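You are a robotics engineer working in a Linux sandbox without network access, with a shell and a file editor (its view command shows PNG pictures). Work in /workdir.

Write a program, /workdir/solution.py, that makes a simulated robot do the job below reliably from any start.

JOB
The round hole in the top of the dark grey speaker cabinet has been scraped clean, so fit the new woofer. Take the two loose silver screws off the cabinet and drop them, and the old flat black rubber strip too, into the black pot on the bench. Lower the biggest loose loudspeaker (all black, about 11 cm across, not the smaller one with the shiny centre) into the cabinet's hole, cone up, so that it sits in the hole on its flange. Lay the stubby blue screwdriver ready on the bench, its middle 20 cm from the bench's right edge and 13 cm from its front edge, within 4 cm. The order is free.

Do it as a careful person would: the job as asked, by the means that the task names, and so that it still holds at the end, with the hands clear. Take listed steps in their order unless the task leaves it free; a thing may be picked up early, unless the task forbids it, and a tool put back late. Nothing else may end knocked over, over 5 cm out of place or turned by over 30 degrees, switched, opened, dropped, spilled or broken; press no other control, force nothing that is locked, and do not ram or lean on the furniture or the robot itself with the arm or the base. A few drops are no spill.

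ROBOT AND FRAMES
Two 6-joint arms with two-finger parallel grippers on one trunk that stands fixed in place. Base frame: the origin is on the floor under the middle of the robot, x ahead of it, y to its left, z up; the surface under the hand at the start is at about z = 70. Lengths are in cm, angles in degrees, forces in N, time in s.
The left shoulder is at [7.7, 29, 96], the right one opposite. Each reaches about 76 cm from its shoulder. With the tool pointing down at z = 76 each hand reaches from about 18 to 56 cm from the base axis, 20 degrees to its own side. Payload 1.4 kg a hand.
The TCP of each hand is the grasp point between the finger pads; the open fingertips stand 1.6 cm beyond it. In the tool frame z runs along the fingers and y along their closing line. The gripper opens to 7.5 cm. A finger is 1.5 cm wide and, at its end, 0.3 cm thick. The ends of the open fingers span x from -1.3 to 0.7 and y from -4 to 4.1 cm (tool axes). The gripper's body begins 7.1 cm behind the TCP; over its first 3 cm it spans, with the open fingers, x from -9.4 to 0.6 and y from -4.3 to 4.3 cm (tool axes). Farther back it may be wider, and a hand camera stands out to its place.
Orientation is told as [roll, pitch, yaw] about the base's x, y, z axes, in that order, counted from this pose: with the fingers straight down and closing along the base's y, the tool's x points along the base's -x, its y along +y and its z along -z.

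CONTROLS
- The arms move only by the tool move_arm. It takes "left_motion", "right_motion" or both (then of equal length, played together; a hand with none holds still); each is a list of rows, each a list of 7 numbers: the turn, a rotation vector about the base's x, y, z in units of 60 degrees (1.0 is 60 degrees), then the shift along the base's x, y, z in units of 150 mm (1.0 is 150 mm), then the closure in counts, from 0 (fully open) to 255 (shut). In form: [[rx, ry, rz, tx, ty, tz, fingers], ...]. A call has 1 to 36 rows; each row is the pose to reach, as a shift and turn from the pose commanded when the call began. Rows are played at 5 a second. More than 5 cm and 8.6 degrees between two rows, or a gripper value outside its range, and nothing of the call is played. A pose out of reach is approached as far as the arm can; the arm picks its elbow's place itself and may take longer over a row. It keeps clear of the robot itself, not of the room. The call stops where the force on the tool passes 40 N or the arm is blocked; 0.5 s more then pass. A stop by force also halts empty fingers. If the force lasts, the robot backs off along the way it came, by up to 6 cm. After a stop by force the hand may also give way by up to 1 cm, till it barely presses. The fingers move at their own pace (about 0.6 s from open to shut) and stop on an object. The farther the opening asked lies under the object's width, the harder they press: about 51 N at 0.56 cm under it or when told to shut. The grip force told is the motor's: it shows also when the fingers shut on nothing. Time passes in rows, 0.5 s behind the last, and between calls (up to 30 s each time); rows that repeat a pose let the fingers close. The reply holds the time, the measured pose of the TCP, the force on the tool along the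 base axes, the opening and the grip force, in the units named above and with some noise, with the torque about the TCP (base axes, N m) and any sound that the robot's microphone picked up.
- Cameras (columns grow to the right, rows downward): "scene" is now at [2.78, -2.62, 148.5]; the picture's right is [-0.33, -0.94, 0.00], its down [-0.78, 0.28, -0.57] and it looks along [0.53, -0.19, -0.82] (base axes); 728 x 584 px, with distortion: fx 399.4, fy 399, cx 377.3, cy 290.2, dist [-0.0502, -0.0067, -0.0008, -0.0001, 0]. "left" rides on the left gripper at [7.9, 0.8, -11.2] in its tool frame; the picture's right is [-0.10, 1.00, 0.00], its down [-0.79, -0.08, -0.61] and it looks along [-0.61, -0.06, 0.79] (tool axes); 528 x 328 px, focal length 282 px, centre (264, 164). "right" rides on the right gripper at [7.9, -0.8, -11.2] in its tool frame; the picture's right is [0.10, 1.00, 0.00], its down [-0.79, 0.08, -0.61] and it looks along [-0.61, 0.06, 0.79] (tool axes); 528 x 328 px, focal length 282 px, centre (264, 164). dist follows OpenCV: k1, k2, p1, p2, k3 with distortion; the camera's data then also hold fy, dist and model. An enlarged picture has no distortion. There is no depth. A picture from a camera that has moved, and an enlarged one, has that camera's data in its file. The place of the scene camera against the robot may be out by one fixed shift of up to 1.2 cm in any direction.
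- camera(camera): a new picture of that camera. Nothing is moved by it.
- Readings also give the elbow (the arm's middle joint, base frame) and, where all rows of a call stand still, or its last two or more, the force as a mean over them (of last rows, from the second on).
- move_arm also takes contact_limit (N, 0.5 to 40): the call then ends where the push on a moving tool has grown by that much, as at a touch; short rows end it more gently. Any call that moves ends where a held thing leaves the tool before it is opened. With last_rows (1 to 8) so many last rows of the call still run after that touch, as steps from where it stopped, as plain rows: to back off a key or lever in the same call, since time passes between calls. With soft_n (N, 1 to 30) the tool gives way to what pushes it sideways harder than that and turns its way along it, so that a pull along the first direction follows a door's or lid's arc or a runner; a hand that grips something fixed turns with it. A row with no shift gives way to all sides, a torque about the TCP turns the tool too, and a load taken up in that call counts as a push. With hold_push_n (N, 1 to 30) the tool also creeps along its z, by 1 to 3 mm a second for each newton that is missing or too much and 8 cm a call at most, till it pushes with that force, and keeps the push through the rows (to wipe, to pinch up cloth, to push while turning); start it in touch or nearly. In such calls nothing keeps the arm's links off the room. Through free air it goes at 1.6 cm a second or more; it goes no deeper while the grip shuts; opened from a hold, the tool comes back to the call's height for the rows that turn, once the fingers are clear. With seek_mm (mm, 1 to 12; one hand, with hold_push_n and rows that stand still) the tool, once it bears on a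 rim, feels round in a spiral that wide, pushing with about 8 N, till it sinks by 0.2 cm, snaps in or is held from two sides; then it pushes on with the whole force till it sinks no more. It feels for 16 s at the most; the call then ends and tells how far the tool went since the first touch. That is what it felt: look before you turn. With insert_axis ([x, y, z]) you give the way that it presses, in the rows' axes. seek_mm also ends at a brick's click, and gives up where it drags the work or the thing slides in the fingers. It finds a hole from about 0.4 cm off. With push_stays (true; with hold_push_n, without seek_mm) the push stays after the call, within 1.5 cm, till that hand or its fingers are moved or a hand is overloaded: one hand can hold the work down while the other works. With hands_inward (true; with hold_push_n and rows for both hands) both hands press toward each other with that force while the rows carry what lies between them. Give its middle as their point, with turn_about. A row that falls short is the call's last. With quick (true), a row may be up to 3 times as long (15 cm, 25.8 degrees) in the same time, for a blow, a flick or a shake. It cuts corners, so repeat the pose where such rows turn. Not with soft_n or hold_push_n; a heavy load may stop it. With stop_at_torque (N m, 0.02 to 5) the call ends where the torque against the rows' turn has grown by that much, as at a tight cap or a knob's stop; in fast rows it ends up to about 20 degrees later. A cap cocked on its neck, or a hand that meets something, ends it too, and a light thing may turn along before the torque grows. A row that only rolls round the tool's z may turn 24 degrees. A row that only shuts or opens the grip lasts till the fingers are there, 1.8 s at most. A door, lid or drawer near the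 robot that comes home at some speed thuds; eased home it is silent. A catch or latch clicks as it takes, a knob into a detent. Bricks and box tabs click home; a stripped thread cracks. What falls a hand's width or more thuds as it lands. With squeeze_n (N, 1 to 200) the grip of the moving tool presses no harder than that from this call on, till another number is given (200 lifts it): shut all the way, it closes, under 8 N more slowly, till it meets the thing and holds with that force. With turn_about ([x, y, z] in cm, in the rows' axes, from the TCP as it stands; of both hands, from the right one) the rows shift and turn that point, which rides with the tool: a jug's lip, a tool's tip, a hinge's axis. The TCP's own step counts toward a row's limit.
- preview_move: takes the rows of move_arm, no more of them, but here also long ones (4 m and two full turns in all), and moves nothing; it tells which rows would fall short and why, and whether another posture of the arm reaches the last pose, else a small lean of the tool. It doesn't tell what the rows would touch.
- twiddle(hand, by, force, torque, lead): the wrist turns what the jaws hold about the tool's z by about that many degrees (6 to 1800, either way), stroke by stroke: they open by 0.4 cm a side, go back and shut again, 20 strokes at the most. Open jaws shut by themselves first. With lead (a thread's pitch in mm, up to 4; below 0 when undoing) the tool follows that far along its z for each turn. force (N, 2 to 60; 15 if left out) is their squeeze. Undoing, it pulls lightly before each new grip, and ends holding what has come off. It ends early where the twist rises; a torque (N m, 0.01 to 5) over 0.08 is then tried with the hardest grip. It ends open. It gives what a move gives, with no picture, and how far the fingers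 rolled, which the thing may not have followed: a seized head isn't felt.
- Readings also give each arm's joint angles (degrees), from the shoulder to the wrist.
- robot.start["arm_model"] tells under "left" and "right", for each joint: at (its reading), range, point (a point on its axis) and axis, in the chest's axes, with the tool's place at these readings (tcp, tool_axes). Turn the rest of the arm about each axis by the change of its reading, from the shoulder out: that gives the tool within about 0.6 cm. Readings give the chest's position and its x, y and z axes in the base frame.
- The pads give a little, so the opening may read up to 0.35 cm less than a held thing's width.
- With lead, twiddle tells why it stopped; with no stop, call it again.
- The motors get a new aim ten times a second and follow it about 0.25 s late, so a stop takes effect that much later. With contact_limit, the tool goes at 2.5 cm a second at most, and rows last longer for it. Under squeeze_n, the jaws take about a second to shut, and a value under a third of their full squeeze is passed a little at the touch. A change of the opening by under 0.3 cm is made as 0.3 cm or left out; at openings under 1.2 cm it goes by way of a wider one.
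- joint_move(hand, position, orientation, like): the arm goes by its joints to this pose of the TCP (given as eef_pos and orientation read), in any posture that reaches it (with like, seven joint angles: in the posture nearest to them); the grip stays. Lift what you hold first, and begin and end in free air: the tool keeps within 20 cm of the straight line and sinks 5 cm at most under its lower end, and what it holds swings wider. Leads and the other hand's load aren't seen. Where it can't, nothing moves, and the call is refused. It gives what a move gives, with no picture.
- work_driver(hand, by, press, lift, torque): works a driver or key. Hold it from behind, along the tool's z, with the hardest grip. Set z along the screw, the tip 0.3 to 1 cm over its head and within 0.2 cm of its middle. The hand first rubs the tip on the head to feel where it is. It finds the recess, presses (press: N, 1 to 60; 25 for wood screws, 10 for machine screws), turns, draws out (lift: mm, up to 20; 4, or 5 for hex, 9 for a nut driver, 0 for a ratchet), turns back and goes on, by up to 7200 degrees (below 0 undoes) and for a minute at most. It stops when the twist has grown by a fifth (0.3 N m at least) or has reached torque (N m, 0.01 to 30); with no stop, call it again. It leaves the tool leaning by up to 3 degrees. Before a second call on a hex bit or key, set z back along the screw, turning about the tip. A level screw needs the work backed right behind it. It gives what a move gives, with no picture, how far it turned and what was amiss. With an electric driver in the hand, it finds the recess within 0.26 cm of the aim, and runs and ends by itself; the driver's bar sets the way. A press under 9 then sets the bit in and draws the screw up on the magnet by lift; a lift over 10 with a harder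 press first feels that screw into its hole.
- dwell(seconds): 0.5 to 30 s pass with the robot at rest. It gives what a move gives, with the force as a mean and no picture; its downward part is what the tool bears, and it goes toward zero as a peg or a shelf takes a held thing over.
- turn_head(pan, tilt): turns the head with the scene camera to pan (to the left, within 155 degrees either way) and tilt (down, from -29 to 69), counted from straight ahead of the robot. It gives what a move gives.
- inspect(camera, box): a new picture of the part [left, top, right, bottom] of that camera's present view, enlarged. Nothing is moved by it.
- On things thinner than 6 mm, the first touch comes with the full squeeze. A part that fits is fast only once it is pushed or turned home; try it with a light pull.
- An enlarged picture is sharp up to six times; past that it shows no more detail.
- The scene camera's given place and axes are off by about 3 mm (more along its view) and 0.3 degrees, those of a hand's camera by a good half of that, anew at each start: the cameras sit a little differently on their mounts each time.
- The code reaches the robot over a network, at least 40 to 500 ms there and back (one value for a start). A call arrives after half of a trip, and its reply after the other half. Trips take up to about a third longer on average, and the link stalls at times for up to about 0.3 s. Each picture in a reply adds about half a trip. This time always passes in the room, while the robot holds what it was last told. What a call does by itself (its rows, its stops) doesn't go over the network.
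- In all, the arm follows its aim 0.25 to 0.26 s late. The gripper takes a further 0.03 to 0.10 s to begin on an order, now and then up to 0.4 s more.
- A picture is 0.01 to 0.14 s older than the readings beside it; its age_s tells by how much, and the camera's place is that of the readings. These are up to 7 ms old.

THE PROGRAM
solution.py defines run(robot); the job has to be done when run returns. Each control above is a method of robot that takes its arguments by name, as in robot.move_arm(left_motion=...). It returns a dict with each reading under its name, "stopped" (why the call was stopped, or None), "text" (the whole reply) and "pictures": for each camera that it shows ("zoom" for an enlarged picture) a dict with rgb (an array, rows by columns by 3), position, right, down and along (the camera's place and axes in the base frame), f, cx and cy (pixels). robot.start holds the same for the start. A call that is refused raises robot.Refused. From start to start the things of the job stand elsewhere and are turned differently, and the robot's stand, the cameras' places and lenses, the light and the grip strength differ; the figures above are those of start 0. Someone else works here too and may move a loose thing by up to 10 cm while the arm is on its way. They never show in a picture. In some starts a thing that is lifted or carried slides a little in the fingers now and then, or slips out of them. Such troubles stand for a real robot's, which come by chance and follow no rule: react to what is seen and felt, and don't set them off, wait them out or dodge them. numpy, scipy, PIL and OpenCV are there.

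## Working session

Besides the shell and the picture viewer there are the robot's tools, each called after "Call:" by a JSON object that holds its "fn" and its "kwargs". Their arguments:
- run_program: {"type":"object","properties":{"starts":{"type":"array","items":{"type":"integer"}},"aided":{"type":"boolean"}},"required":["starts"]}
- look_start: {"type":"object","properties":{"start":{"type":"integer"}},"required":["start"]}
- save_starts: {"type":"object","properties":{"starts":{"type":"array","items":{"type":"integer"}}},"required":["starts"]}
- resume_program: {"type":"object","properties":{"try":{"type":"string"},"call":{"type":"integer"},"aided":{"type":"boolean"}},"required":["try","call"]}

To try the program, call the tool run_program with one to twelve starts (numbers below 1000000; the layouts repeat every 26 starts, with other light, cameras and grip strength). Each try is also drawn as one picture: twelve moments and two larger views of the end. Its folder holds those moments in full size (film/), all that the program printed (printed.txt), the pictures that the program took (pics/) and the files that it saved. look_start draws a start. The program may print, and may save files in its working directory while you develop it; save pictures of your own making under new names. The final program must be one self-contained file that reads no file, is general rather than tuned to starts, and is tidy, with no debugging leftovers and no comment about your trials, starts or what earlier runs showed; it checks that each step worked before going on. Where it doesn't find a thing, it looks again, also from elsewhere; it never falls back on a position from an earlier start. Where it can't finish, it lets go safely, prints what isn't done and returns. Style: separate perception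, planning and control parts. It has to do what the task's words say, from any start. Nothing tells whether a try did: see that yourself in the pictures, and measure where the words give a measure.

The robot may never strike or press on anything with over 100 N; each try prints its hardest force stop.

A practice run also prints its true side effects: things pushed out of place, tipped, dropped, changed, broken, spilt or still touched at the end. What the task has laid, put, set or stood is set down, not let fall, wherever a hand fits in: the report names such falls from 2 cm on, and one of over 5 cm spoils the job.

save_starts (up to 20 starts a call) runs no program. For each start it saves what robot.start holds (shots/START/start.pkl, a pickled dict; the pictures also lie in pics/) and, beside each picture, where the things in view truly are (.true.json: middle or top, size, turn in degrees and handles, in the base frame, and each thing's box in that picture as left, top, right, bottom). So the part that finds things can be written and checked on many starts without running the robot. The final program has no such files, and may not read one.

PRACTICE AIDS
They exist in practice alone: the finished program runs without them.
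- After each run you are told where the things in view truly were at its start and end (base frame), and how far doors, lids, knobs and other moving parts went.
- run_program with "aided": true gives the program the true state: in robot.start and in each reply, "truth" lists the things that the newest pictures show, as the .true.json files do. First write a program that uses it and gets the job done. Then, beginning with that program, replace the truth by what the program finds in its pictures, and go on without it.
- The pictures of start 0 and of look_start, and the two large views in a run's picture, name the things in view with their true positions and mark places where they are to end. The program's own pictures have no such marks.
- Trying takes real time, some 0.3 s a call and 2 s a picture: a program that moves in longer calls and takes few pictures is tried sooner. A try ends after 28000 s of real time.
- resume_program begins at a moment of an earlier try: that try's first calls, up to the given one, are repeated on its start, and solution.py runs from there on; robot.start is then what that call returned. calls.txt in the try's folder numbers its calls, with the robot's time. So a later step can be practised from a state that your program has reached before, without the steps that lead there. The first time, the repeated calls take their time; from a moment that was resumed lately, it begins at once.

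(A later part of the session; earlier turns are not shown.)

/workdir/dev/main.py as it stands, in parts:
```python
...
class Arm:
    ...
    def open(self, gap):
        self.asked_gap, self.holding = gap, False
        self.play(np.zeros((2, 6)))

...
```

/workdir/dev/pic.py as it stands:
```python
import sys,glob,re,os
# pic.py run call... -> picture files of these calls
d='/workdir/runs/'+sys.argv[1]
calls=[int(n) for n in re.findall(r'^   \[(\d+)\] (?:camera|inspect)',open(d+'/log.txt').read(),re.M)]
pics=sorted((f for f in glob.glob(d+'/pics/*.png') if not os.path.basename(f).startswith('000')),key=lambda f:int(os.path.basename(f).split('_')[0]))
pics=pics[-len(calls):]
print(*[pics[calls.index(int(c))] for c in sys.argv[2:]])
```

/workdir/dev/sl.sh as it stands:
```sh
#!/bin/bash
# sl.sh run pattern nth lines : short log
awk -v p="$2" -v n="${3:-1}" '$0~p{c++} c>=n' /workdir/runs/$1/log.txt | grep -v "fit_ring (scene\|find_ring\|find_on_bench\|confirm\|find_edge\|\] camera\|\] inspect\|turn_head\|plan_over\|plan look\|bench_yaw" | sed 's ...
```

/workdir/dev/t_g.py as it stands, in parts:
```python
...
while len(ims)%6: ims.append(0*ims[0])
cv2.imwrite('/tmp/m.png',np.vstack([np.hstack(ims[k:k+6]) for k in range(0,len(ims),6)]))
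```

```bash
cd /workdir && cat > dev/gp.py <<'E'
import sys,glob,re,subprocess,cv2,numpy as np
ims=[]
for d in sorted(sum((glob.glob('/workdir/runs/'+a) for a in sys.argv[1:]),[])):
    L=open(d+'/log.txt').read()
    for n,pose,gap in re.findall(r'\[(\d+)\] . 5r .*?(az\S+) .*gap (\S+) .*squeeze_n',L)[:4]:
        f=subprocess.check_output(['python3','/workdir/dev/pic.py',d.split('/')[-1],str(int(n)-1)],text=True).strip()
        i=cv2.resize(cv2.imread(f),(300,186),interpolation=cv2.INTER_AREA); i=(255*(i/255.)**.8).astype(np.uint8)
        cv2.putText(i,f"{d.split('start')[1]}:{n} {pose} {gap}",(4,180),0,.5,(0,0,255),1); ims.append(i)
while len(ims)%5: ims.append(ims[0]*0)
cv2.imwrite('/tmp/m.png',np.vstack([np.hstack(ims[k:k+5]) for k in range(0,len(ims),5)]))
E
python3 dev/gp.py "044_start15[4678]" 044_start160; bash dev/sl.sh 044_start157 "Screws.take" 1 150 130 | grep -v "l 2r\|fit_woofer\|let_go" | awk '/IntoPot.put/{s=1} /Screws.done/{s=0} !s' | grep -B13 -A5 '!!'
```

```text
 [40] l 35r [33.65 -51.48 -5.72] -> [48.66 0.64 99.23] az-32/35 F [-7.7, 6.5, -3.7] gap 2.65 
 fit_ring (left <[58.45 -7.69 86.85] y36 t0.0> 5.50) -> <[59.08 -7.72 86.4] y36 t1.5>
 plan reach it (8.92 (left az-55/50))
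 [42] l 18r [6.24 1.18 -6.17] -> [54.88 1.65 93.12] az-55/49 F [-5.0, 1.4, -1.2] gap 2.65 
 sight_screw (left [56.74 -0.79 87.95] 1.50) -> [56.15 -1.17 87.58]
 [44] l 6r [0.76 -2.42 -2.85] -> [55.85 -0.47 90.41] az-56/50 F [-5.4, 2.7, 0.1] gap 2.65 
 [45] l 3r [-0.09 0.01 0.58] -> [55.84 -0.69 90.23] az-55/51 F [2.9, -1.3, -0.1] gap 2.65 
 [46] l 3r [-0.07 0.31 0.04] -> [55.77 -0.58 90.08] az-55/50 F [3.8, -1.1, -0.9] gap 2.65 
 [47] l 3r [-0.02 0.15 0.22] -> [55.56 -0.35 89.99] az-55/50 F [-2.4, 1.2, -1.4] gap 2.65 
 [48] l 3r [0.03 -0.02 0.21] -> [55.54 -0.25 90.03] az-55/50 F [0.9, -0.4, -1.9] gap 2.65 
 [49] l 8r [-0.21 -0.13 -3.11] -> [55.63 -0.42 88.82] az-55/50 F [0.9, -0.5, 2.3] gap 2.65 
 [50] l 3r [0.01 0.01 -0.36] -> [55.56 -0.38 88.46] az-55/50 F [0.4, 0.2, 1.7] gap 2.65 
 [52] l 5r [0. 0. 0.] -> [55.54 -0.5 88.4] az-55/50 F [-0.4, 0.6, 0.8] gap 0.0 squeeze_n
 !! Screws.take the fingers shut to 0.0 cm
 [54] l 8r [0.04 -0.02 6.21] -> [55.53 -0.39 92.46] az-56/50 F [-0.7, 0.4, -2.8] gap 0.99 
## Screws.done
 [55] l 36r [-40.78 52.33 11.29] -> [14.98 52.08 105.09] az69/23 F [1.8, 2.9, 2.2] gap 0.99 
 TRUE old screw [56.6, -2.5, 87.2] -126.0 78
 screws_on_cabinet (scene <[58.45 -7.68 86.86] y36 t0.0> SHINING_SCREW) -> ()
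```

View /tmp/m.png

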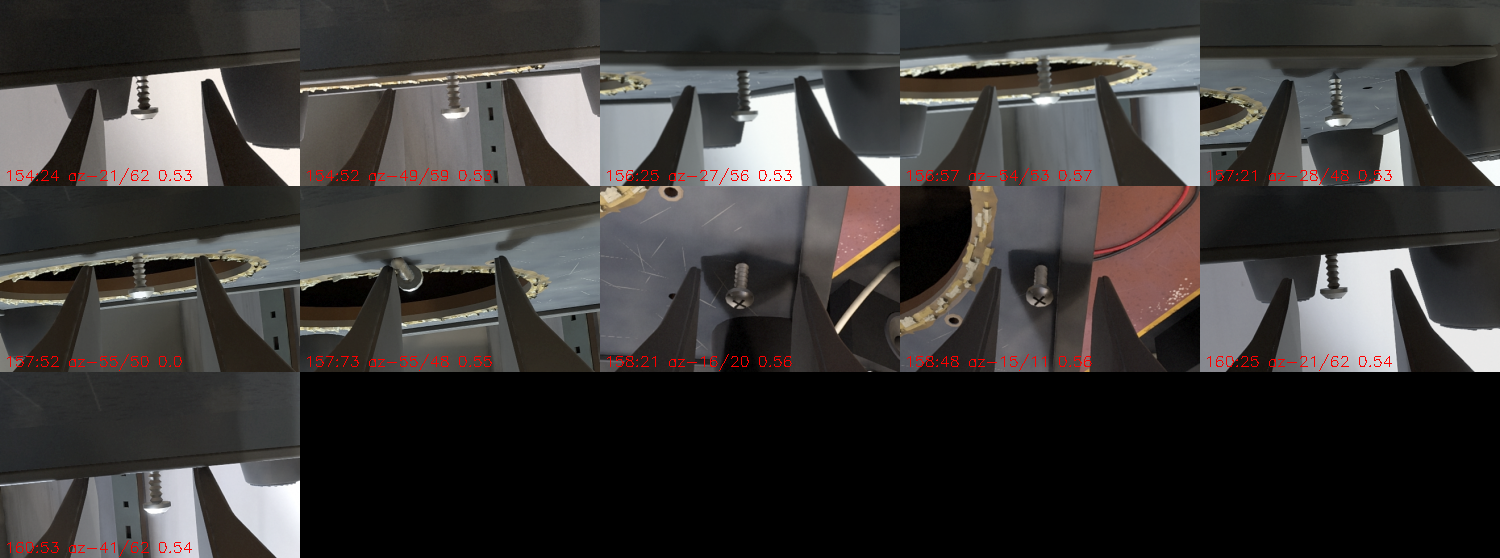

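```bash
cd /workdir && sed -n '/^class View/,/^class Pattern/p' src/2_perception.py | head -80; sed -n '/^def refine/,/^$/p;/^def fit_ring/,/^def fi[a-s]/p' src/2_perception.py; grep -n "^def \|^class " src/2_perception.py | tr '\n' ' '
```

```text
class View:
    """A picture with its camera. Whatever lies behind the given solids is masked out.

    doubts tells by how much things may seem tilted, and too high or low,
    because the camera is not quite where it is said to be.
    """

    def __init__(self, camera, picture, solids, doubts):
        self.camera = camera
        self.tilt_doubt, self.height_doubt = doubts
        self.origin = np.array(picture["position"], float)
        self.axes = np.array([picture[name] for name in ("right", "down", "along")], float)
        self.focal = np.array([picture["f"], picture.get("fy", picture["f"])])
        self.centre = np.array([picture["cx"], picture["cy"]])
        self.distortion = np.array(picture.get("dist", np.zeros(5)), float)
        self.rgb = np.asarray(picture["rgb"], np.float32)
        self.size = np.array(self.rgb.shape[1::-1])
        self.hidden = np.zeros(self.rgb.shape[:2], np.uint8)
        for points, radius in solids:
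            pixels = self.project(points[:, None] + circle(radius, 8) @ self.axes).reshape(-1, 2)
            pixels = pixels[np.isfinite(pixels[:, 0])].clip(-30000, 30000)
            if len(pixels) > 2:
                cv2.fillConvexPoly(self.hidden, cv2.convexHull(pixels.astype(np.int32)), 1)

    def project(self, points):
        """Pixels of points; NaN for those behind the camera."""
        x, y, z = np.moveaxis((np.asarray(points, float) - self.origin) @ self.axes.T, -1, 0)
        z = np.where(z > 0.5, z, np.nan)
        x, y = x / z, y / z
        k1, k2, p1, p2, k3 = self.distortion
        r2 = np.minimum(x * x + y * y, 2.5)
        radial = 1 + r2 * (k1 + r2 * (k2 + r2 * k3))
        bent = (x * radial + 2 * p1 * x * y + p2 * (r2 + 2 * x * x),
                y * radial + 2 * p2 * x * y + p1 * (r2 + 2 * y * y))
        return np.stack(bent, -1) * self.focal + self.centre

    def rays(self, pixels):
        flat = (np.asarray(pixels, float) - self.centre) / self.focal
        flat = cv2.undistortPoints(flat.reshape(-1, 1, 2), np.eye(3), self.distortion).reshape(flat.shape)
        return unit(flat @ self.axes[:2] + self.axes[2])

    def onto(self, point, z):
        """Where the line of sight to point is at height z."""
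        return self.origin + (point - self.origin) * (z - self.origin[2]) / (point[2] - self.origin[2])

    def scale(self, point):
        """Pixels per cm at point."""
        return self.focal[0] / max((point - self.origin) @ self.axes[2], 1.0)

    def channels(self, blur):
        red, green, blue = np.moveaxis(cv2.GaussianBlur(self.rgb, (0, 0), max(blur, 0.5)) + 6, -1, 0)
        image = np.log(np.dstack([(red + green + blue) / 3, blue / red, green / red]))
        image[self.hidden > 0] = np.nan
        return image

    def plan(self, frame, reach, cell):
        """The channels on a square grid in the xy plane of frame, indexed [x, y], and the grid's points."""
        steps = cell * np.arange(-round(reach / cell), round(reach / cell) + 1)
        points = frame.apply(np.stack(np.meshgrid(steps, steps, [0.0], indexing="ij"), -1)[:, :, 0])
        return sample(self.channels(0.4 * cell * self.scale(frame.p)), self.project(points)), points


def sample(image, pixels):
    """Values of image at a two-dimensional array of pixels; NaN outside it."""
    pixels = np.nan_to_num(pixels, nan=-9.0).clip(-9, 9999).astype(np.float32)
    return cv2.remap(image, pixels, None, cv2.INTER_LINEAR, borderValue=(np.nan,) * 3)


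def woody(plan):
    """Which cells of a plan have the colour of the bench's wood."""
    warm = plan[..., COOL] < -0.2
    hue = plan[..., GREEN] - 0.3 * plan[..., COOL]
    usual = hue[warm & (abs(hue) < 0.12)]
    return warm & (abs(hue - (np.median(usual) if usual.size else 0)) < 0.06)


@dataclass(frozen=True)
class Pattern:
def fit_ring(view, prior, radius, reach=1.4):
    """The pose of a pale ring that shows within reach of prior, or None."""
    scale, outward = view.scale(prior.p), circle(1, 60)
    flattening = max(abs(unit(view.origin - prior.p) @ prior.R[:, 2]), 0.15)
    light = view.channels(0.1 * scale * flattening)[..., LIGHT].copy()

    shifts = np.array(list(product(np.arange(-reach, reach, 0.16), np.arange(-reach, reach, 0.16 * flattening))))
    pose, most = None, 0
    for tilt in view.tilt_doubt * np.arange(-2, 3):
        tilted = prior.moved(np.r_[tilt * unit(np.cross(UP, view.origin - prior.p)), 0, 0, 0])
        inner, middle, outer = (sample(light, view.project(tilted.apply(r * outward)) + scale * shifts[:, None])
                                for r in (radius - 0.8, radius, radius + 0.8))
        support = np.nan_to_num(np.tanh((middle - np.maximum(inner, outer)) / 0.3)).clip(0).sum(1)
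        if support.max() >= most:
            pose, most = tilted.shifted(shifts[support.argmax()] @ view.axes[:2]), support.max()

    for window in (1.0, 0.6, 0.4):
        offsets = np.arange(-window - 0.5, window + 0.51, 0.05)
        pixels = view.project(pose.apply(outward[:, None] * (radius + offsets)[:, None]))
        across = sample(light, pixels)
        ridge = np.nan_to_num(across[:, 10:-10] - np.maximum(across[:, :-20], across[:, 20:]))
        seen = ridge.max(1) > 0.12
        if seen.sum() < 22:
            return None
        weight = (ridge - 0.5 * ridge.max(1, keepdims=True)).clip(0)[seen]
        found = (np.nan_to_num(pixels[seen, 10:-10]) * weight[..., None]).sum(1) / weight.sum(1, keepdims=True)
        ring = view.project(pose.apply(radius * outward))
        normals = unit(np.roll(ring, 1, 0) - np.roll(ring, -1, 0))[seen, ::-1] * (1, -1)

        def errors(trial):
            misses = view.project(trial.apply(radius * outward[seen])) - found
            return np.nan_to_num((misses * normals).sum(1) / max(0.07 * scale, 0.55), nan=9.0)

        pose = fit_pose(prior, errors, (view.tilt_doubt, view.tilt_doubt, 0.01, 5, 5, view.height_doubt), pose)
    return pose if (abs(errors(pose)) < 1.3).sum() >= max(22, 0.7 * seen.sum()) else None


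def find_ring(view, pattern, radius, near, reach):
8:class View: 70:def sample(image, pixels): 76:def woody(plan): 85:class Pattern: 100:def ring_pattern(z, radius): 106:def screw_pattern(channel, contrast, least_score): 135:def match(view, pattern, frame, reach, allowed=None, ground=None, yaws=None): 176:def find_on_bench(view, pattern, near, reach, area=None): 188:class Bench: 205:def bench_yaw(view, near): 214:def find_edge(view, near, inward, reach): 232:def fit_pose(prior, errors, doubts, guess): 239:def fit_ring(view, prior, radius, reach=1.4): 276:def find_ring(view, pattern, radius, near, reach): 286:def cabinet_yaw(view, hole): 306:def ring_kernel(inner, outer, cell): 313:def eyelet_spots(view, plane, grey): 331:def fit_woofer(view, priors, tilt_doubt, place_doubt=3.0): 374:def hole_filling(view, cabinet): 382:def spun(pose, reach): 387:def seek_woofer(view, prior): 394:def confirm(view, pattern, near): 404:class Screw: 411:def screws_on_cabinet(view, cabinet, pattern): 434:def sight_screw(view, head, reach): 
```

```bash
cd /workdir && wc -l src/* && cat src/1_geometry.py src/2_perception.py
```

```text
  218 src/1_geometry.py
  439 src/2_perception.py
  359 src/3_planning.py
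  171 src/4_control.py
  105 src/5_skills.py
  374 src/6_job.py
 1666 total
"""Fit a woofer into a speaker cabinet and tidy the bench.

Lengths are in cm and angles in degrees, in the robot's base frame. The head
camera finds the things; before each grasp the hand's own camera measures them
again, so that errors in the arm's readings cancel out.

Parts: geometry, perception, planning, control, skills, the job.
"""
from contextlib import suppress
from dataclasses import dataclass, field, replace
from functools import lru_cache
from itertools import islice, product, takewhile

import cv2
import numpy as np
from scipy import ndimage
from scipy.optimize import least_squares
from scipy.spatial.transform import Rotation

# Sizes of the things.
BENCH_Z = 70.0
CABINET_Z = BENCH_Z + 16.9           # the top panel; its frame is at the hole, x along the long side
CABINET_X = (-8.15, 12.9)
CABINET_HALF_WIDTH = 8.55
LIP_WIDTH = 0.9                      # of the raised edge round the panel
CABINET_FEET = [(x, y) for x in (-6.45, 11.05) for y in (-6.85, 6.85)]
FOOT_RADIUS, FOOT_HEIGHT = 1.6, 2.6
HOLE_RING = 5.5                      # radius of the pale ring round the hole
PILOT_HOLES = 4.3                    # the four of them are so far from the hole's middle along x and y
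POT_Z, POT_RING = BENCH_Z + 8.5, 5.1
WOOFER_HEIGHT = 4.8                  # its frame is on top of the flange, x through an ear
WOOFER_RADIUS, MAGNET_RADIUS, EAR_RADIUS, EYELET_RADIUS = 5.65, 3.4, 6.65, 6.05
DRIVER_RADIUS, DRIVER_HANDLE = 1.65, -2.4   # its frame is at its middle, x toward the blade
SCREW_RADIUS, SCREW_HEAD = 0.3, 1.3  # heights of the head's middle when it lies and when it stands

EDGES = {"front edge": 0, "right edge": 90}     # the bench's edges, with the way from each onto the bench


class Failed(Exception):
    """A step did not work out; it may be tried again."""


# --------------------------------------------------------------------------
# Geometry
# --------------------------------------------------------------------------

UP = np.array([0.0, 0.0, 1.0])


def turn(axis, degrees):
    return Rotation.from_euler(axis, degrees, degrees=True).as_matrix()


def heading(degrees):
    return np.array([np.cos(np.radians(degrees)), np.sin(np.radians(degrees)), 0.0])


def bearing(vector):
    return float(np.degrees(np.arctan2(vector[1], vector[0])))


def wrap(degrees, period=360.0):
    return (degrees + period / 2) % period - period / 2


def length(vector):
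    return np.linalg.norm(vector, axis=-1)


def unit(vector):
    return vector / length(vector)[..., None]


def at_height(point, z):
    return np.array([point[0], point[1], z], float)


def circle(radius, count):
    return radius * np.array([heading(360 * k / count) for k in range(count)])


@dataclass(frozen=True, eq=False)
class Pose:
    """A place p and the axes R (as columns) of a frame."""
    p: np.ndarray
    R: np.ndarray

    @staticmethod
    def level(point, yaw=0.0):
        return Pose(np.array(point, float), turn("z", yaw))

    @property
    def yaw(self):
        return bearing(self.R[:, 0])

    @property
    def tilt(self):
        return float(np.degrees(np.arccos(np.clip(self.R[2, 2], -1, 1))))

    def apply(self, points):
        return np.asarray(points, float) @ self.R.T + self.p

    def local(self, points):
        return (np.asarray(points, float) - self.p) @ self.R

    def __matmul__(self, other):
        return Pose(self.apply(other.p), self.R @ other.R)

    def inverse(self):
        return Pose(-self.p @ self.R, self.R.T)

    def shifted(self, shift):
        return Pose(self.p + shift, self.R)

    def moved(self, step):
        """This pose after a step: a rotation vector in degrees, then a shift."""
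        return Pose(self.p + step[3:], Rotation.from_rotvec(step[:3], degrees=True).as_matrix() @ self.R)

    def step_to(self, other):
        return np.r_[Rotation.from_matrix(other.R @ self.R.T).as_rotvec(degrees=True), other.p - self.p]


def tool_axes(azimuth, lean, roll=0.0):
    """Axes of a tool that leans from straight down toward azimuth, then rolls about its fingers."""
    return turn("z", azimuth) @ turn("y", 180 - lean) @ turn("z", roll)


@dataclass(frozen=True, eq=False)
class Block:
    """An upright box whose top is centred on frame, widened all round by radius."""
    frame: Pose
    half_size: tuple = (0.0, 0.0)
    radius: float = 0.0
    depth: float = 200.0

    def distance(self, points):
        local = self.frame.local(points)
        beyond = abs(local[..., :2]) - self.half_size
        aside = length(beyond.clip(0)) + beyond.max(-1).clip(max=0) - self.radius
        above = np.maximum(local[..., 2], -self.depth - local[..., 2])
        return np.hypot(aside.clip(0), above.clip(0)) + np.maximum(aside, above).clip(max=0)


# --------------------------------------------------------------------------
# The robot's shape and kinematics. A solid is a pair (points, radius): their
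# hull, thickened by the radius. A posture is the six joint angles: swing,
# shoulder, elbow, wrist pitch, wrist yaw, roll.
# --------------------------------------------------------------------------

SIDE = {"left": 1, "right": -1}
EYE = np.array([3.0, 0.0, 148.0])
PLATE = Block(Pose.level((4.8, 0.0, 86.2)), (12.0, 43.0), depth=5.4)     # the arms stand on it
PLATE_POINTS = PLATE.frame.apply(list(product((-12, 0, 12), np.linspace(-43, 43, 23), (0, -PLATE.depth))))
# The straighter the elbow, the worse the arm follows its orders; so it stays well short of its true limit.
JOINT_LIMITS = np.array([(-148, 148), (-88, 118), (30, 175), (-88, 88), (-88, 88), (-118, 118)], float)
STEADY_ELBOW = 60
SHOULDER_OFFSET, UPPER_ARM, FOREARM, FOREARM_CRANK, WRIST_LINK = 2.0, 26.4, 25.22, 13.76, 7.4
WRIST = np.array([-4.4, 0.0, -16.63])      # these three in the tool frame
CAMERA = np.array([7.9, 0.0, -11.2])
FINGERTIP = np.array([0.0, 0.0, 1.6])
GRIPPER_BODY = np.array(list(product(np.linspace(-9.4, 0.6, 5), (-4.5, 0, 4.5), (-7.1, -10.0))))


def shoulder(hand):
    return np.array([6.0, 30.0 * SIDE[hand], 96.0])


def posture(hand, pose):
    """The posture for a tool pose; out of reach, the elbow comes out beyond its limit."""
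    wrist = pose.apply(WRIST) - shoulder(hand)
    swing = bearing(wrist)
    pitch, yaw, roll = Rotation.from_matrix(turn("z", -swing) @ pose.R @ turn("y", -90)).as_euler("YZX")
    out = length(wrist[:2]) - SHOULDER_OFFSET - WRIST_LINK * np.cos(pitch)
    up = wrist[2] + WRIST_LINK * np.sin(pitch)
    bend = np.arccos(np.clip((out ** 2 + up ** 2 - UPPER_ARM ** 2 - FOREARM ** 2) / (2 * UPPER_ARM * FOREARM), -1, 1))
    lift = np.arctan2(out, up) - np.arctan2(FOREARM * np.sin(bend), UPPER_ARM + FOREARM * np.cos(bend))
    return (np.degrees([0, lift, bend, pitch - lift - bend, yaw, roll])
            + (swing, 0, FOREARM_CRANK, 90 - FOREARM_CRANK, 0, 0))


def joint_margin(angles):
    return min((angles - JOINT_LIMITS[:, 0]).min(), (JOINT_LIMITS[:, 1] - angles).min())


def skeleton(hand, angles):
    """The places of the joints in a posture, and the tool's pose."""
    swing, lift, elbow, pitch, yaw, roll = angles
    slopes = np.radians([90, lift, lift + elbow - FOREARM_CRANK, lift + elbow + pitch])[:, None]
    links = np.c_[[SHOULDER_OFFSET, UPPER_ARM, FOREARM, WRIST_LINK]]
    joints = shoulder(hand) + np.cumsum(links * (np.sin(slopes) * heading(swing) + np.cos(slopes) * UP), 0)
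    axes = (turn("z", swing) @ turn("YZX", (lift + elbow + pitch - 90, yaw, roll)) @ turn("y", 90))
    return joints, Pose(joints[-1] - axes @ WRIST, axes)


@lru_cache
def finger_points(gap, side):
    """Points on the edges of one wedge-shaped finger, in the tool frame."""
    points = []
    for z in (1.6, 0.8, 0.0, -0.8, -2.0, -3.4, -4.8, -6.2):
        thickness = np.interp(-z, (-1.6, 0.8, 6.2), (0.3, 0.7, 2.6))
        for x, y in product(np.linspace(0.6, z - 2.0, 3), (0, thickness)):
            points.append((x, side * (gap / 2 + y), z))
    return np.array(points)


def finger_solids(tool, gap):
    return [(tool.apply(finger_points(gap, side)), 0.1) for side in (-1, 1)]


def arm_solids(joints, tool):
    """The gripper's body, the camera, the gripper's motor, the wrist, the wrist's motor and the forearm."""
    outward = np.cross(unit(joints[3] - joints[2]), heading(bearing(joints[3] - joints[0]) + 90))
    return [(tool.apply(GRIPPER_BODY), 0.2),
            (tool.apply([CAMERA, CAMERA - (4, 0, 1)]), 2.2),
            (tool.apply([WRIST + (0, 0, 4.5)]), 3.2),
            (np.linspace(joints[2], joints[3], 3), 4.3),
            (joints[3] + np.outer((4, 7.5), outward), 3.9),
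            (np.linspace(joints[1], joints[2], 6), 4.0)]
# --------------------------------------------------------------------------
# Perception: from pictures to poses
# --------------------------------------------------------------------------

LIGHT, COOL, GREEN = range(3)   # channels: log brightness, log blue over red, log green over red


class View:
    """A picture with its camera. Whatever lies behind the given solids is masked out.

    doubts tells by how much things may seem tilted, and too high or low,
    because the camera is not quite where it is said to be.
    """

    def __init__(self, camera, picture, solids, doubts):
        self.camera = camera
        self.tilt_doubt, self.height_doubt = doubts
        self.origin = np.array(picture["position"], float)
        self.axes = np.array([picture[name] for name in ("right", "down", "along")], float)
        self.focal = np.array([picture["f"], picture.get("fy", picture["f"])])
        self.centre = np.array([picture["cx"], picture["cy"]])
        self.distortion = np.array(picture.get("dist", np.zeros(5)), float)
        self.rgb = np.asarray(picture["rgb"], np.float32)
        self.size = np.array(self.rgb.shape[1::-1])
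        self.hidden = np.zeros(self.rgb.shape[:2], np.uint8)
        for points, radius in solids:
            pixels = self.project(points[:, None] + circle(radius, 8) @ self.axes).reshape(-1, 2)
            pixels = pixels[np.isfinite(pixels[:, 0])].clip(-30000, 30000)
            if len(pixels) > 2:
                cv2.fillConvexPoly(self.hidden, cv2.convexHull(pixels.astype(np.int32)), 1)

    def project(self, points):
        """Pixels of points; NaN for those behind the camera."""
        x, y, z = np.moveaxis((np.asarray(points, float) - self.origin) @ self.axes.T, -1, 0)
        z = np.where(z > 0.5, z, np.nan)
        x, y = x / z, y / z
        k1, k2, p1, p2, k3 = self.distortion
        r2 = np.minimum(x * x + y * y, 2.5)
        radial = 1 + r2 * (k1 + r2 * (k2 + r2 * k3))
        bent = (x * radial + 2 * p1 * x * y + p2 * (r2 + 2 * x * x),
                y * radial + 2 * p2 * x * y + p1 * (r2 + 2 * y * y))
        return np.stack(bent, -1) * self.focal + self.centre

    def rays(self, pixels):
        flat = (np.asarray(pixels, float) - self.centre) / self.focal
        flat = cv2.undistortPoints(flat.reshape(-1, 1, 2), np.eye(3), self.distortion).reshape(flat.shape)
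        return unit(flat @ self.axes[:2] + self.axes[2])

    def onto(self, point, z):
        """Where the line of sight to point is at height z."""
        return self.origin + (point - self.origin) * (z - self.origin[2]) / (point[2] - self.origin[2])

    def scale(self, point):
        """Pixels per cm at point."""
        return self.focal[0] / max((point - self.origin) @ self.axes[2], 1.0)

    def channels(self, blur):
        red, green, blue = np.moveaxis(cv2.GaussianBlur(self.rgb, (0, 0), max(blur, 0.5)) + 6, -1, 0)
        image = np.log(np.dstack([(red + green + blue) / 3, blue / red, green / red]))
        image[self.hidden > 0] = np.nan
        return image

    def plan(self, frame, reach, cell):
        """The channels on a square grid in the xy plane of frame, indexed [x, y], and the grid's points."""
        steps = cell * np.arange(-round(reach / cell), round(reach / cell) + 1)
        points = frame.apply(np.stack(np.meshgrid(steps, steps, [0.0], indexing="ij"), -1)[:, :, 0])
        return sample(self.channels(0.4 * cell * self.scale(frame.p)), self.project(points)), points


def sample(image, pixels):
    """Values of image at a two-dimensional array of pixels; NaN outside it."""
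    pixels = np.nan_to_num(pixels, nan=-9.0).clip(-9, 9999).astype(np.float32)
    return cv2.remap(image, pixels, None, cv2.INTER_LINEAR, borderValue=(np.nan,) * 3)


def woody(plan):
    """Which cells of a plan have the colour of the bench's wood."""
    warm = plan[..., COOL] < -0.2
    hue = plan[..., GREEN] - 0.3 * plan[..., COOL]
    usual = hue[warm & (abs(hue) < 0.12)]
    return warm & (abs(hue - (np.median(usual) if usual.size else 0)) < 0.06)


@dataclass(frozen=True)
class Pattern:
    """How a thing looks in a plane, at height z if the plane is level.

    A probe is (channel, contrast, spot, places beside it): the spot differs from
    all those places by the contrast. The look repeats after a turn by period.
    bare is the width of a square about the thing, and its least share of wood.
    """
    z: float
    period: float
    probes: list
    least_score: float = 0.6
    cell: float = 0.25
    bare: tuple = (16, 0.4)


def ring_pattern(z, radius):
    return Pattern(z, 0, [(LIGHT, 0.3, radius * u, [(radius - 0.9) * u, (radius + 0.9) * u])
                          for u in circle(1, 28)[:, :2]]
                   + [(LIGHT, 0.7, radius * u, [0.6 * radius * u]) for u in circle(1, 20)[:, :2]], 0.5)


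def screw_pattern(channel, contrast, least_score):
    """The head at the origin, the shank along x."""
    return Pattern(CABINET_Z + SCREW_RADIUS, 360,
                   [(channel, contrast, (0, y), [(0, -0.58), (0, 0.58), (-0.6, 0)]) for y in (-0.18, 0, 0.18)]
                   + [(channel, 0.7 * contrast, (x, 0), [(x, -0.4), (x, 0.4)]) for x in (0.55, 0.7, 0.85)],
                   least_score, 0.07)


HOLE = ring_pattern(CABINET_Z, HOLE_RING)
POT = ring_pattern(POT_Z, POT_RING)
WOOFER = Pattern(BENCH_Z + WOOFER_HEIGHT, 0,
                 [(COOL, 0.35, r * u, [6.5 * u]) for u in circle(1, 24)[:, :2] for r in (3.0, 5.0)],
                 0.5, 0.4, bare=(16, 0.25))
STRIP = Pattern(BENCH_Z + 0.2, 180,
                [(COOL, 0.35, (x, 0), [(x, -1.2), (x, 1.2)]) for x in np.linspace(-3.2, 3.2, 9)]
                + [(COOL, 0.35, (3.3 * end, 0), [(4.6 * end, 0)]) for end in (-1, 1)])
DRIVER = Pattern(BENCH_Z + DRIVER_RADIUS + 0.3, 360,
                 [(COOL, 0.35, (x, y), [(-2.0, y)]) for x in (-4.1, 0.15) for y in (-0.7, 0, 0.7)]
                 + [(COOL, 0.8, (x, 0), [(x, -2.6), (x, 2.6), (end, 0.8), (end, -0.8)])
                    for x, end in ((-4.1, -5.6), (0.15, 1.8))]
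                 + [(COOL, 0.3, (-2.0, y), [(-2.0, 2.4 * y)]) for y in (-1.1, 1.1)]
                 + [(COOL, 0.2, (x, 0), [(x, -0.9), (x, 0.9)]) for x in (1.8, 2.8, 3.8)])
SHINING_SCREW = screw_pattern(LIGHT, 0.5, 0.55)
< truncated lines 355-376 >
..., size), np.float32)

    def around(channel, offset):
        i, j = margin + np.rint(offset / cell).astype(int)
        return layers[channel, i:i + size, j:j + size]

    for score, yaw in zip(scores, yaws):
        spin = turn("z", yaw)[:2, :2]
        for channel, contrast, spot, beside in pattern.probes:
            excess = np.min([(around(channel, spin @ spot) - around(channel, spin @ b)) / contrast for b in beside], 0)
            score += np.where(np.isnan(excess), 0.3, np.tanh(1.5 * excess).clip(-0.3))
    scores /= len(pattern.probes)
    if allowed:
        scores *= allowed(plan, points)[core]

    points = points[core]
    while scores.max() > pattern.least_score:
        k, i, j = np.unravel_index(scores.argmax(), scores.shape)
        close = length(points - points[i, j]) < max(0.8 * margin * cell, 1.3)
        turns = wrap(yaws - yaws[k], pattern.period or 360)
        weight = (scores[:, close] - scores[k, i, j] + 0.08).clip(0) * (abs(turns) < 30)[:, None]
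        weight /= weight.sum()
        yield Pose(weight.sum(0) @ points[close], frame.R @ turn("z", yaws[k] + weight.sum(1) @ turns))
        scores[:, close] = 0


def find_on_bench(view, pattern, near, reach, area=None):
    """Level poses at which the pattern shows with bare wood about it; best first."""
    def allowed(plan, points):
        width, share = pattern.bare
        wood, seen = (ndimage.uniform_filter(cells.astype(float), round(width / pattern.cell))
                      for cells in (woody(plan), np.isfinite(plan[..., LIGHT])))
        return (wood > share * seen) & (area(points) if area else True)

    return match(view, pattern, Pose.level(at_height(near, pattern.z)), reach, allowed)


@dataclass
class Bench:
    """The direction from the bench's front to its back, and a point on each edge seen so far."""
    yaw: float = 0.0
    edges: dict = field(default_factory=dict)

    def inward(self, edge):
        return heading(self.yaw + EDGES[edge])

    def holds(self, points, margin):
        return np.all([(points - point) @ self.inward(edge) > margin for edge, point in self.edges.items()], axis=0)

    def point(self, distances):
        """The point at the given distances from the edges."""
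        return BENCH_Z * UP + sum((self.edges[edge] @ self.inward(edge) + distance) * self.inward(edge)
                                  for edge, distance in distances.items())


def bench_yaw(view, near):
    """The direction from the robot across the bench, square to the wood's grain."""
    plan, _ = view.plan(Pose.level(at_height(near, BENCH_Z)), 22, 0.2)
    bare = ndimage.binary_erosion(ndimage.median_filter(woody(plan), 5), iterations=5)
    slope_x, slope_y = np.gradient(plan[..., LIGHT])
    slopes = np.nan_to_num(slope_x + 1j * slope_y)[bare]
    return float(np.degrees(np.angle(np.sum(slopes ** 2 / (abs(slopes) + 0.01)))) / 2)


def find_edge(view, near, inward, reach):
    """A pose on the straight line where the wood's warm colour ends, x pointing onto the wood; or None."""
    best, best_support, cell = None, 9.0, 0.25
    for yaw in bearing(inward) + np.arange(-6, 6.1, 0.75):
        plan, points = view.plan(Pose.level(at_height(near, BENCH_Z), yaw), reach, cell)
        band = cv2.blur(np.nan_to_num(plan), (7, 3))
        unseen = ndimage.maximum_filter(np.isnan(plan[..., COOL]), (17, 7))
        wood = np.roll(ndimage.uniform_filter(woody(plan).astype(float), (12, 7)), -8, 0) > 0.7
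        sharp, lasting = (np.roll(band, cells, 0) - np.roll(band, -cells, 0) for cells in (2, 7))
        step = np.minimum(sharp[..., COOL] + 0.15 * abs(sharp[..., LIGHT]), 2 * lasting[..., COOL])
        votes = (1.7 * np.tanh(step / 0.15).clip(0) - 0.7) * (wood & ~unseen)
        row = 15 + votes[15:-15].sum(1).argmax()
        if votes[row].sum() * cell > best_support:
            best_support = votes[row].sum() * cell
            best = Pose.level(np.average(points[row], 0, votes[row].clip(0)), yaw)
    return best


def fit_pose(prior, errors, doubts, guess):
    """The pose that makes errors(pose) small, ignoring stray ones; doubts is how large its step from prior may be."""
    result = least_squares(lambda step: np.r_[errors(prior.moved(step)), step / doubts],
                           prior.step_to(guess), loss="soft_l1", x_scale=[5, 5, 5, 1, 1, 1], max_nfev=40)
    return prior.moved(result.x)


def fit_ring(view, prior, radius, reach=1.4):
    """The pose of a pale ring that shows within reach of prior, or None."""
    scale, outward = view.scale(prior.p), circle(1, 60)
    flattening = max(abs(unit(view.origin - prior.p) @ prior.R[:, 2]), 0.15)
    light = view.channels(0.1 * scale * flattening)[..., LIGHT].copy()

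    shifts = np.array(list(product(np.arange(-reach, reach, 0.16), np.arange(-reach, reach, 0.16 * flattening))))
    pose, most = None, 0
    for tilt in view.tilt_doubt * np.arange(-2, 3):
        tilted = prior.moved(np.r_[tilt * unit(np.cross(UP, view.origin - prior.p)), 0, 0, 0])
        inner, middle, outer = (sample(light, view.project(tilted.apply(r * outward)) + scale * shifts[:, None])
                                for r in (radius - 0.8, radius, radius + 0.8))
        support = np.nan_to_num(np.tanh((middle - np.maximum(inner, outer)) / 0.3)).clip(0).sum(1)
        if support.max() >= most:
            pose, most = tilted.shifted(shifts[support.argmax()] @ view.axes[:2]), support.max()

    for window in (1.0, 0.6, 0.4):
        offsets = np.arange(-window - 0.5, window + 0.51, 0.05)
        pixels = view.project(pose.apply(outward[:, None] * (radius + offsets)[:, None]))
        across = sample(light, pixels)
        ridge = np.nan_to_num(across[:, 10:-10] - np.maximum(across[:, :-20], across[:, 20:]))
        seen = ridge.max(1) > 0.12
        if seen.sum() < 22:
            return None
        weight = (ridge - 0.5 * ridge.max(1, keepdims=True)).clip(0)[seen]
        found = (np.nan_to_num(pixels[seen, 10:-10]) * weight[..., None]).sum(1) / weight.sum(1, keepdims=True)
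        ring = view.project(pose.apply(radius * outward))
        normals = unit(np.roll(ring, 1, 0) - np.roll(ring, -1, 0))[seen, ::-1] * (1, -1)

        def errors(trial):
            misses = view.project(trial.apply(radius * outward[seen])) - found
            return np.nan_to_num((misses * normals).sum(1) / max(0.07 * scale, 0.55), nan=9.0)

        pose = fit_pose(prior, errors, (view.tilt_doubt, view.tilt_doubt, 0.01, 5, 5, view.height_doubt), pose)
    return pose if (abs(errors(pose)) < 1.3).sum() >= max(22, 0.7 * seen.sum()) else None


def find_ring(view, pattern, radius, near, reach):
    """The pose of a pale ring within reach of the pose near, turned like it; or None."""
    for rise in (0, -view.height_doubt, view.height_doubt):
        for rough in match(view, pattern, Pose.level(at_height(near.p, pattern.z + rise), near.yaw), reach):
            pose = fit_ring(view, rough, radius)
            if pose and pose.tilt < 12 and abs(pose.p[2] - pattern.z) < 3.5:
                return pose
    return None


def cabinet_yaw(view, hole):
    """The turn about the hole at which the cabinet's outline and dark feet fit best."""
    image = view.channels(0.07 * view.scale(hole))
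    outline = [((x, side * CABINET_HALF_WIDTH, 0.2), (0, side, 0))
               for x in np.linspace(-4, 8.5, 12) for side in (-1, 1)]
    outline += [((x, y, 0.2), (np.sign(x), 0, 0)) for x in CABINET_X for y in np.linspace(-4.5, 4.5, 12)]
    edge, outward = np.moveaxis(np.array(outline, float), 1, 0)
    feet = np.array([[(x, y, 0.3) for x, y in CABINET_FEET]])
    panel = np.nanmedian(sample(image, view.project(hole + circle(6.8, 40)[None]))[..., LIGHT])

    def score(yaw):
        pose = Pose.level(hole, yaw)
        inside, outside = sample(image, view.project(pose.apply([edge - 0.3 * outward, edge + 0.3 * outward])))
        darkness = panel - sample(image, view.project(pose.apply(feet)))[..., LIGHT]
        return (np.nan_to_num(np.tanh(length(inside - outside) / 0.4)).mean()
                + 0.5 * np.nan_to_num(np.tanh(darkness / 0.4)).mean())

    return max(np.arange(0, 360, 1.5), key=score)


def ring_kernel(inner, outer, cell):
    steps = cell * np.arange(-round(outer / cell), round(outer / cell) + 1)
    radii = np.hypot(*np.meshgrid(steps, steps))
    kernel = ((inner <= radii) & (radii <= outer)).astype(np.float32)
    return kernel / kernel.sum()


def eyelet_spots(view, plane, grey):
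    """Places and strengths of the small pale rings on an even, grey ground in a plane."""
    cell = 0.05
    plan, points = view.plan(plane, 10, cell)
    plan = np.nan_to_num(plan - grey, nan=2.0)
    ring, ground = ring_kernel(0.12, 0.26, cell), ring_kernel(0.34, 0.48, cell)
    around = cv2.filter2D(plan, -1, ground)
    uneven = cv2.filter2D(plan[..., LIGHT] ** 2, -1, ground) - around[..., LIGHT] ** 2
    paler = np.tanh(cv2.morphologyEx(plan[..., LIGHT], cv2.MORPH_TOPHAT, np.ones((13, 13), np.uint8)) / 0.35)
    shape = cv2.filter2D(paler, -1, ring) - cv2.filter2D(paler, -1, ground)
    strength = (shape - 0.5 * np.sqrt(uneven.clip(0)) - length(around[..., COOL:])
                - (abs(around[..., LIGHT]) - 0.5).clip(0))
    peaks = (shape == cv2.dilate(shape, np.ones((11, 11), np.uint8))) & (strength > 0.1)
    slopes = np.stack(np.gradient(shape), -1)[peaks]
    bends = np.stack([ndimage.correlate1d(shape, (-1, 2, -1), axis) for axis in (0, 1)], -1)[peaks]
    return points[peaks] + cell * slopes / (bends + 1e-6) @ plane.R[:, :2].T, strength[peaks]


def fit_woofer(view, priors, tilt_doubt, place_doubt=3.0):
    """The woofer's pose near one of the priors, from the silver eyelets in at least three of its ears; or None."""
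    doubts = np.array([tilt_doubt, tilt_doubt, 30, place_doubt, place_doubt, view.height_doubt])
    middle, eyelets = priors[len(priors) // 2], circle(EYELET_RADIUS, 4)
    scale = view.scale(middle.p)
    image = view.channels(0.1 * scale)

    def colours(pose, radii):
        values = sample(image, view.project(pose.apply([circle(radius, 36) for radius in radii]))).reshape(-1, 3)
        return values[np.isfinite(values[:, LIGHT])]

    cone = colours(middle, (2.0, 3.0, 4.0))
    if len(cone) < 30:
        return None
    grey = np.median(cone, axis=0)
    spots, strengths = eyelet_spots(view, middle, grey)
    spots, pairings = view.project(spots), {}
    for prior in priors:
        gaps = spots[:, None] - np.nan_to_num(view.project(prior.apply(eyelets)), nan=-999.0)
        for shift in gaps[length(gaps) < 3.2 * scale]:
            merit = strengths[:, None] * (1 - (length(gaps - shift) / (0.9 * scale)) ** 2).clip(0)
            chosen = tuple(np.where(merit.max(0) > 0, merit.argmax(0), -1))
            if chosen.count(-1) <= 1 and merit.max(0).sum() > pairings.get(chosen, (0,))[0]:
                pairings[chosen] = merit.max(0).sum(), prior

    best, best_merit = None, 0.4
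    for chosen, (_, prior) in pairings.items():
        used = np.array(chosen) >= 0
        found = np.array(chosen)[used]

        def errors(trial):
            misses = view.project(trial.apply(eyelets[used])) - spots[found]
            return np.nan_to_num(misses, nan=999.0).ravel() / (0.025 * scale)

        pose = fit_pose(prior, errors, doubts, prior)
        strain = np.sum(np.r_[errors(pose) / 3, prior.step_to(pose) / doubts] ** 2)
        rim = length((colours(pose, (4.4, 5.3)) - grey) * (0.2, 1, 1))
        merit = strengths[found].sum() - 0.02 * strain - 2 * np.mean(rim > 0.2)
        if merit > best_merit:
            best, best_merit = pose, merit
    return best


def hole_filling(view, cabinet):
    """The share of the cabinet's hole in which something grey shows in place of the dark inside."""
    plan, points = view.plan(cabinet, 7.5, 0.25)
    radii = length(points - cabinet.p)
    light, cool, _ = (plan[radii < 4.3] - np.nanmedian(plan[(6.5 < radii) & (radii < 7.5)], axis=0)).T
    return np.mean((light > -0.9) & (cool > -0.3))


def spun(pose, reach):
    """The pose in steps of a turn about its z, by up to reach either way."""
    return [pose @ Pose.level((0, 0, 0), spin) for spin in range(-reach, reach + 1, 3)]


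def seek_woofer(view, prior):
    """The woofer's pose where prior may be several cm out, or None."""
    fits = (fit_woofer(view, spun(prior.shifted(shift @ view.axes), 12), view.tilt_doubt)
            for shift in (np.zeros(3), *circle(3, 6)))
    return next(filter(None, fits), None)


def confirm(view, pattern, near):
    """The pose of a thing on the bench if it shows clearly in a close view, else None."""
    if pattern is not WOOFER:
        return next(find_on_bench(view, replace(pattern, least_score=0.8), near, 4), None)
    rough = next(find_on_bench(view, pattern, near, 4), None)
    pose = rough and fit_woofer(view, spun(rough, 45), view.tilt_doubt)
    return pose if pose and pose.tilt < 12 and length(pose.p - rough.p) < 4 else None


@dataclass(frozen=True, eq=False)
class Screw:
    """A screw, in the cabinet's frame. Standing on its tip, it looks as if it lay with its tip toward the camera."""
    lying: Pose         # its middle if it lies, with x along it
    head: np.ndarray    # its head if it stands
    upright: bool


def screws_on_cabinet(view, cabinet, pattern):
    """The screws on the cabinet's top panel that show as the pattern; best first."""
    middle = cabinet @ Pose.level((np.mean(CABINET_X), 0, SCREW_RADIUS))
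    feet = [view.onto(cabinet.apply((*foot, z)), middle.p[2]) for foot in CABINET_FEET for z in (0, 1, FOOT_HEIGHT)]

    def bare_panel(points):
        x, y, _ = np.moveaxis(cabinet.local(points), -1, 0)
        return ((CABINET_X[0] + 1 < x) & (x < CABINET_X[1] - 1) & (abs(y) < CABINET_HALF_WIDTH - 1)
                & (np.hypot(x, y) > HOLE_RING + 0.5) & (np.hypot(abs(x) - PILOT_HOLES, abs(y) - PILOT_HOLES) > 0.45)
                & np.all([length(points - foot) > FOOT_RADIUS + 0.1 for foot in feet], axis=0))

    def silvery(plan, _):
        light, cool, _ = np.moveaxis(plan - np.nanmedian(plan, axis=(0, 1)), -1, 0)
        pale = cv2.blur(light, (5, 5)) > 0.35
        glinting = (cv2.blur(abs(light), (7, 7)) > 0.2) & (ndimage.maximum_filter(light, 13) > 0.3)
        return (pale if pattern is SHINING_SCREW else glinting) & (ndimage.minimum_filter(cool, 5) > -0.4)

    return [Screw(lying=cabinet.inverse() @ pose @ Pose.level((0.3, 0, 0)),
                  head=cabinet.local(view.onto(pose.p, cabinet.p[2] + SCREW_HEAD)),
                  upright=abs(wrap(pose.yaw - bearing(view.origin - pose.p))) < 12)
            for pose in match(view, pattern, middle, 10.5, silvery, bare_panel)]


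def sight_screw(view, head, reach):
    """Where an upright screw's head is, seen from the side, if it is as far away as head; or None."""
    sight = unit(at_height(view.origin - head, 0))
    facing = Pose(head, np.c_[-UP, np.cross(UP, sight), sight])
    pose = next(match(view, SHINING_SCREW, facing, reach, yaws=np.array([-6.0, 0.0, 6.0])), None)
    return pose and pose.p
```

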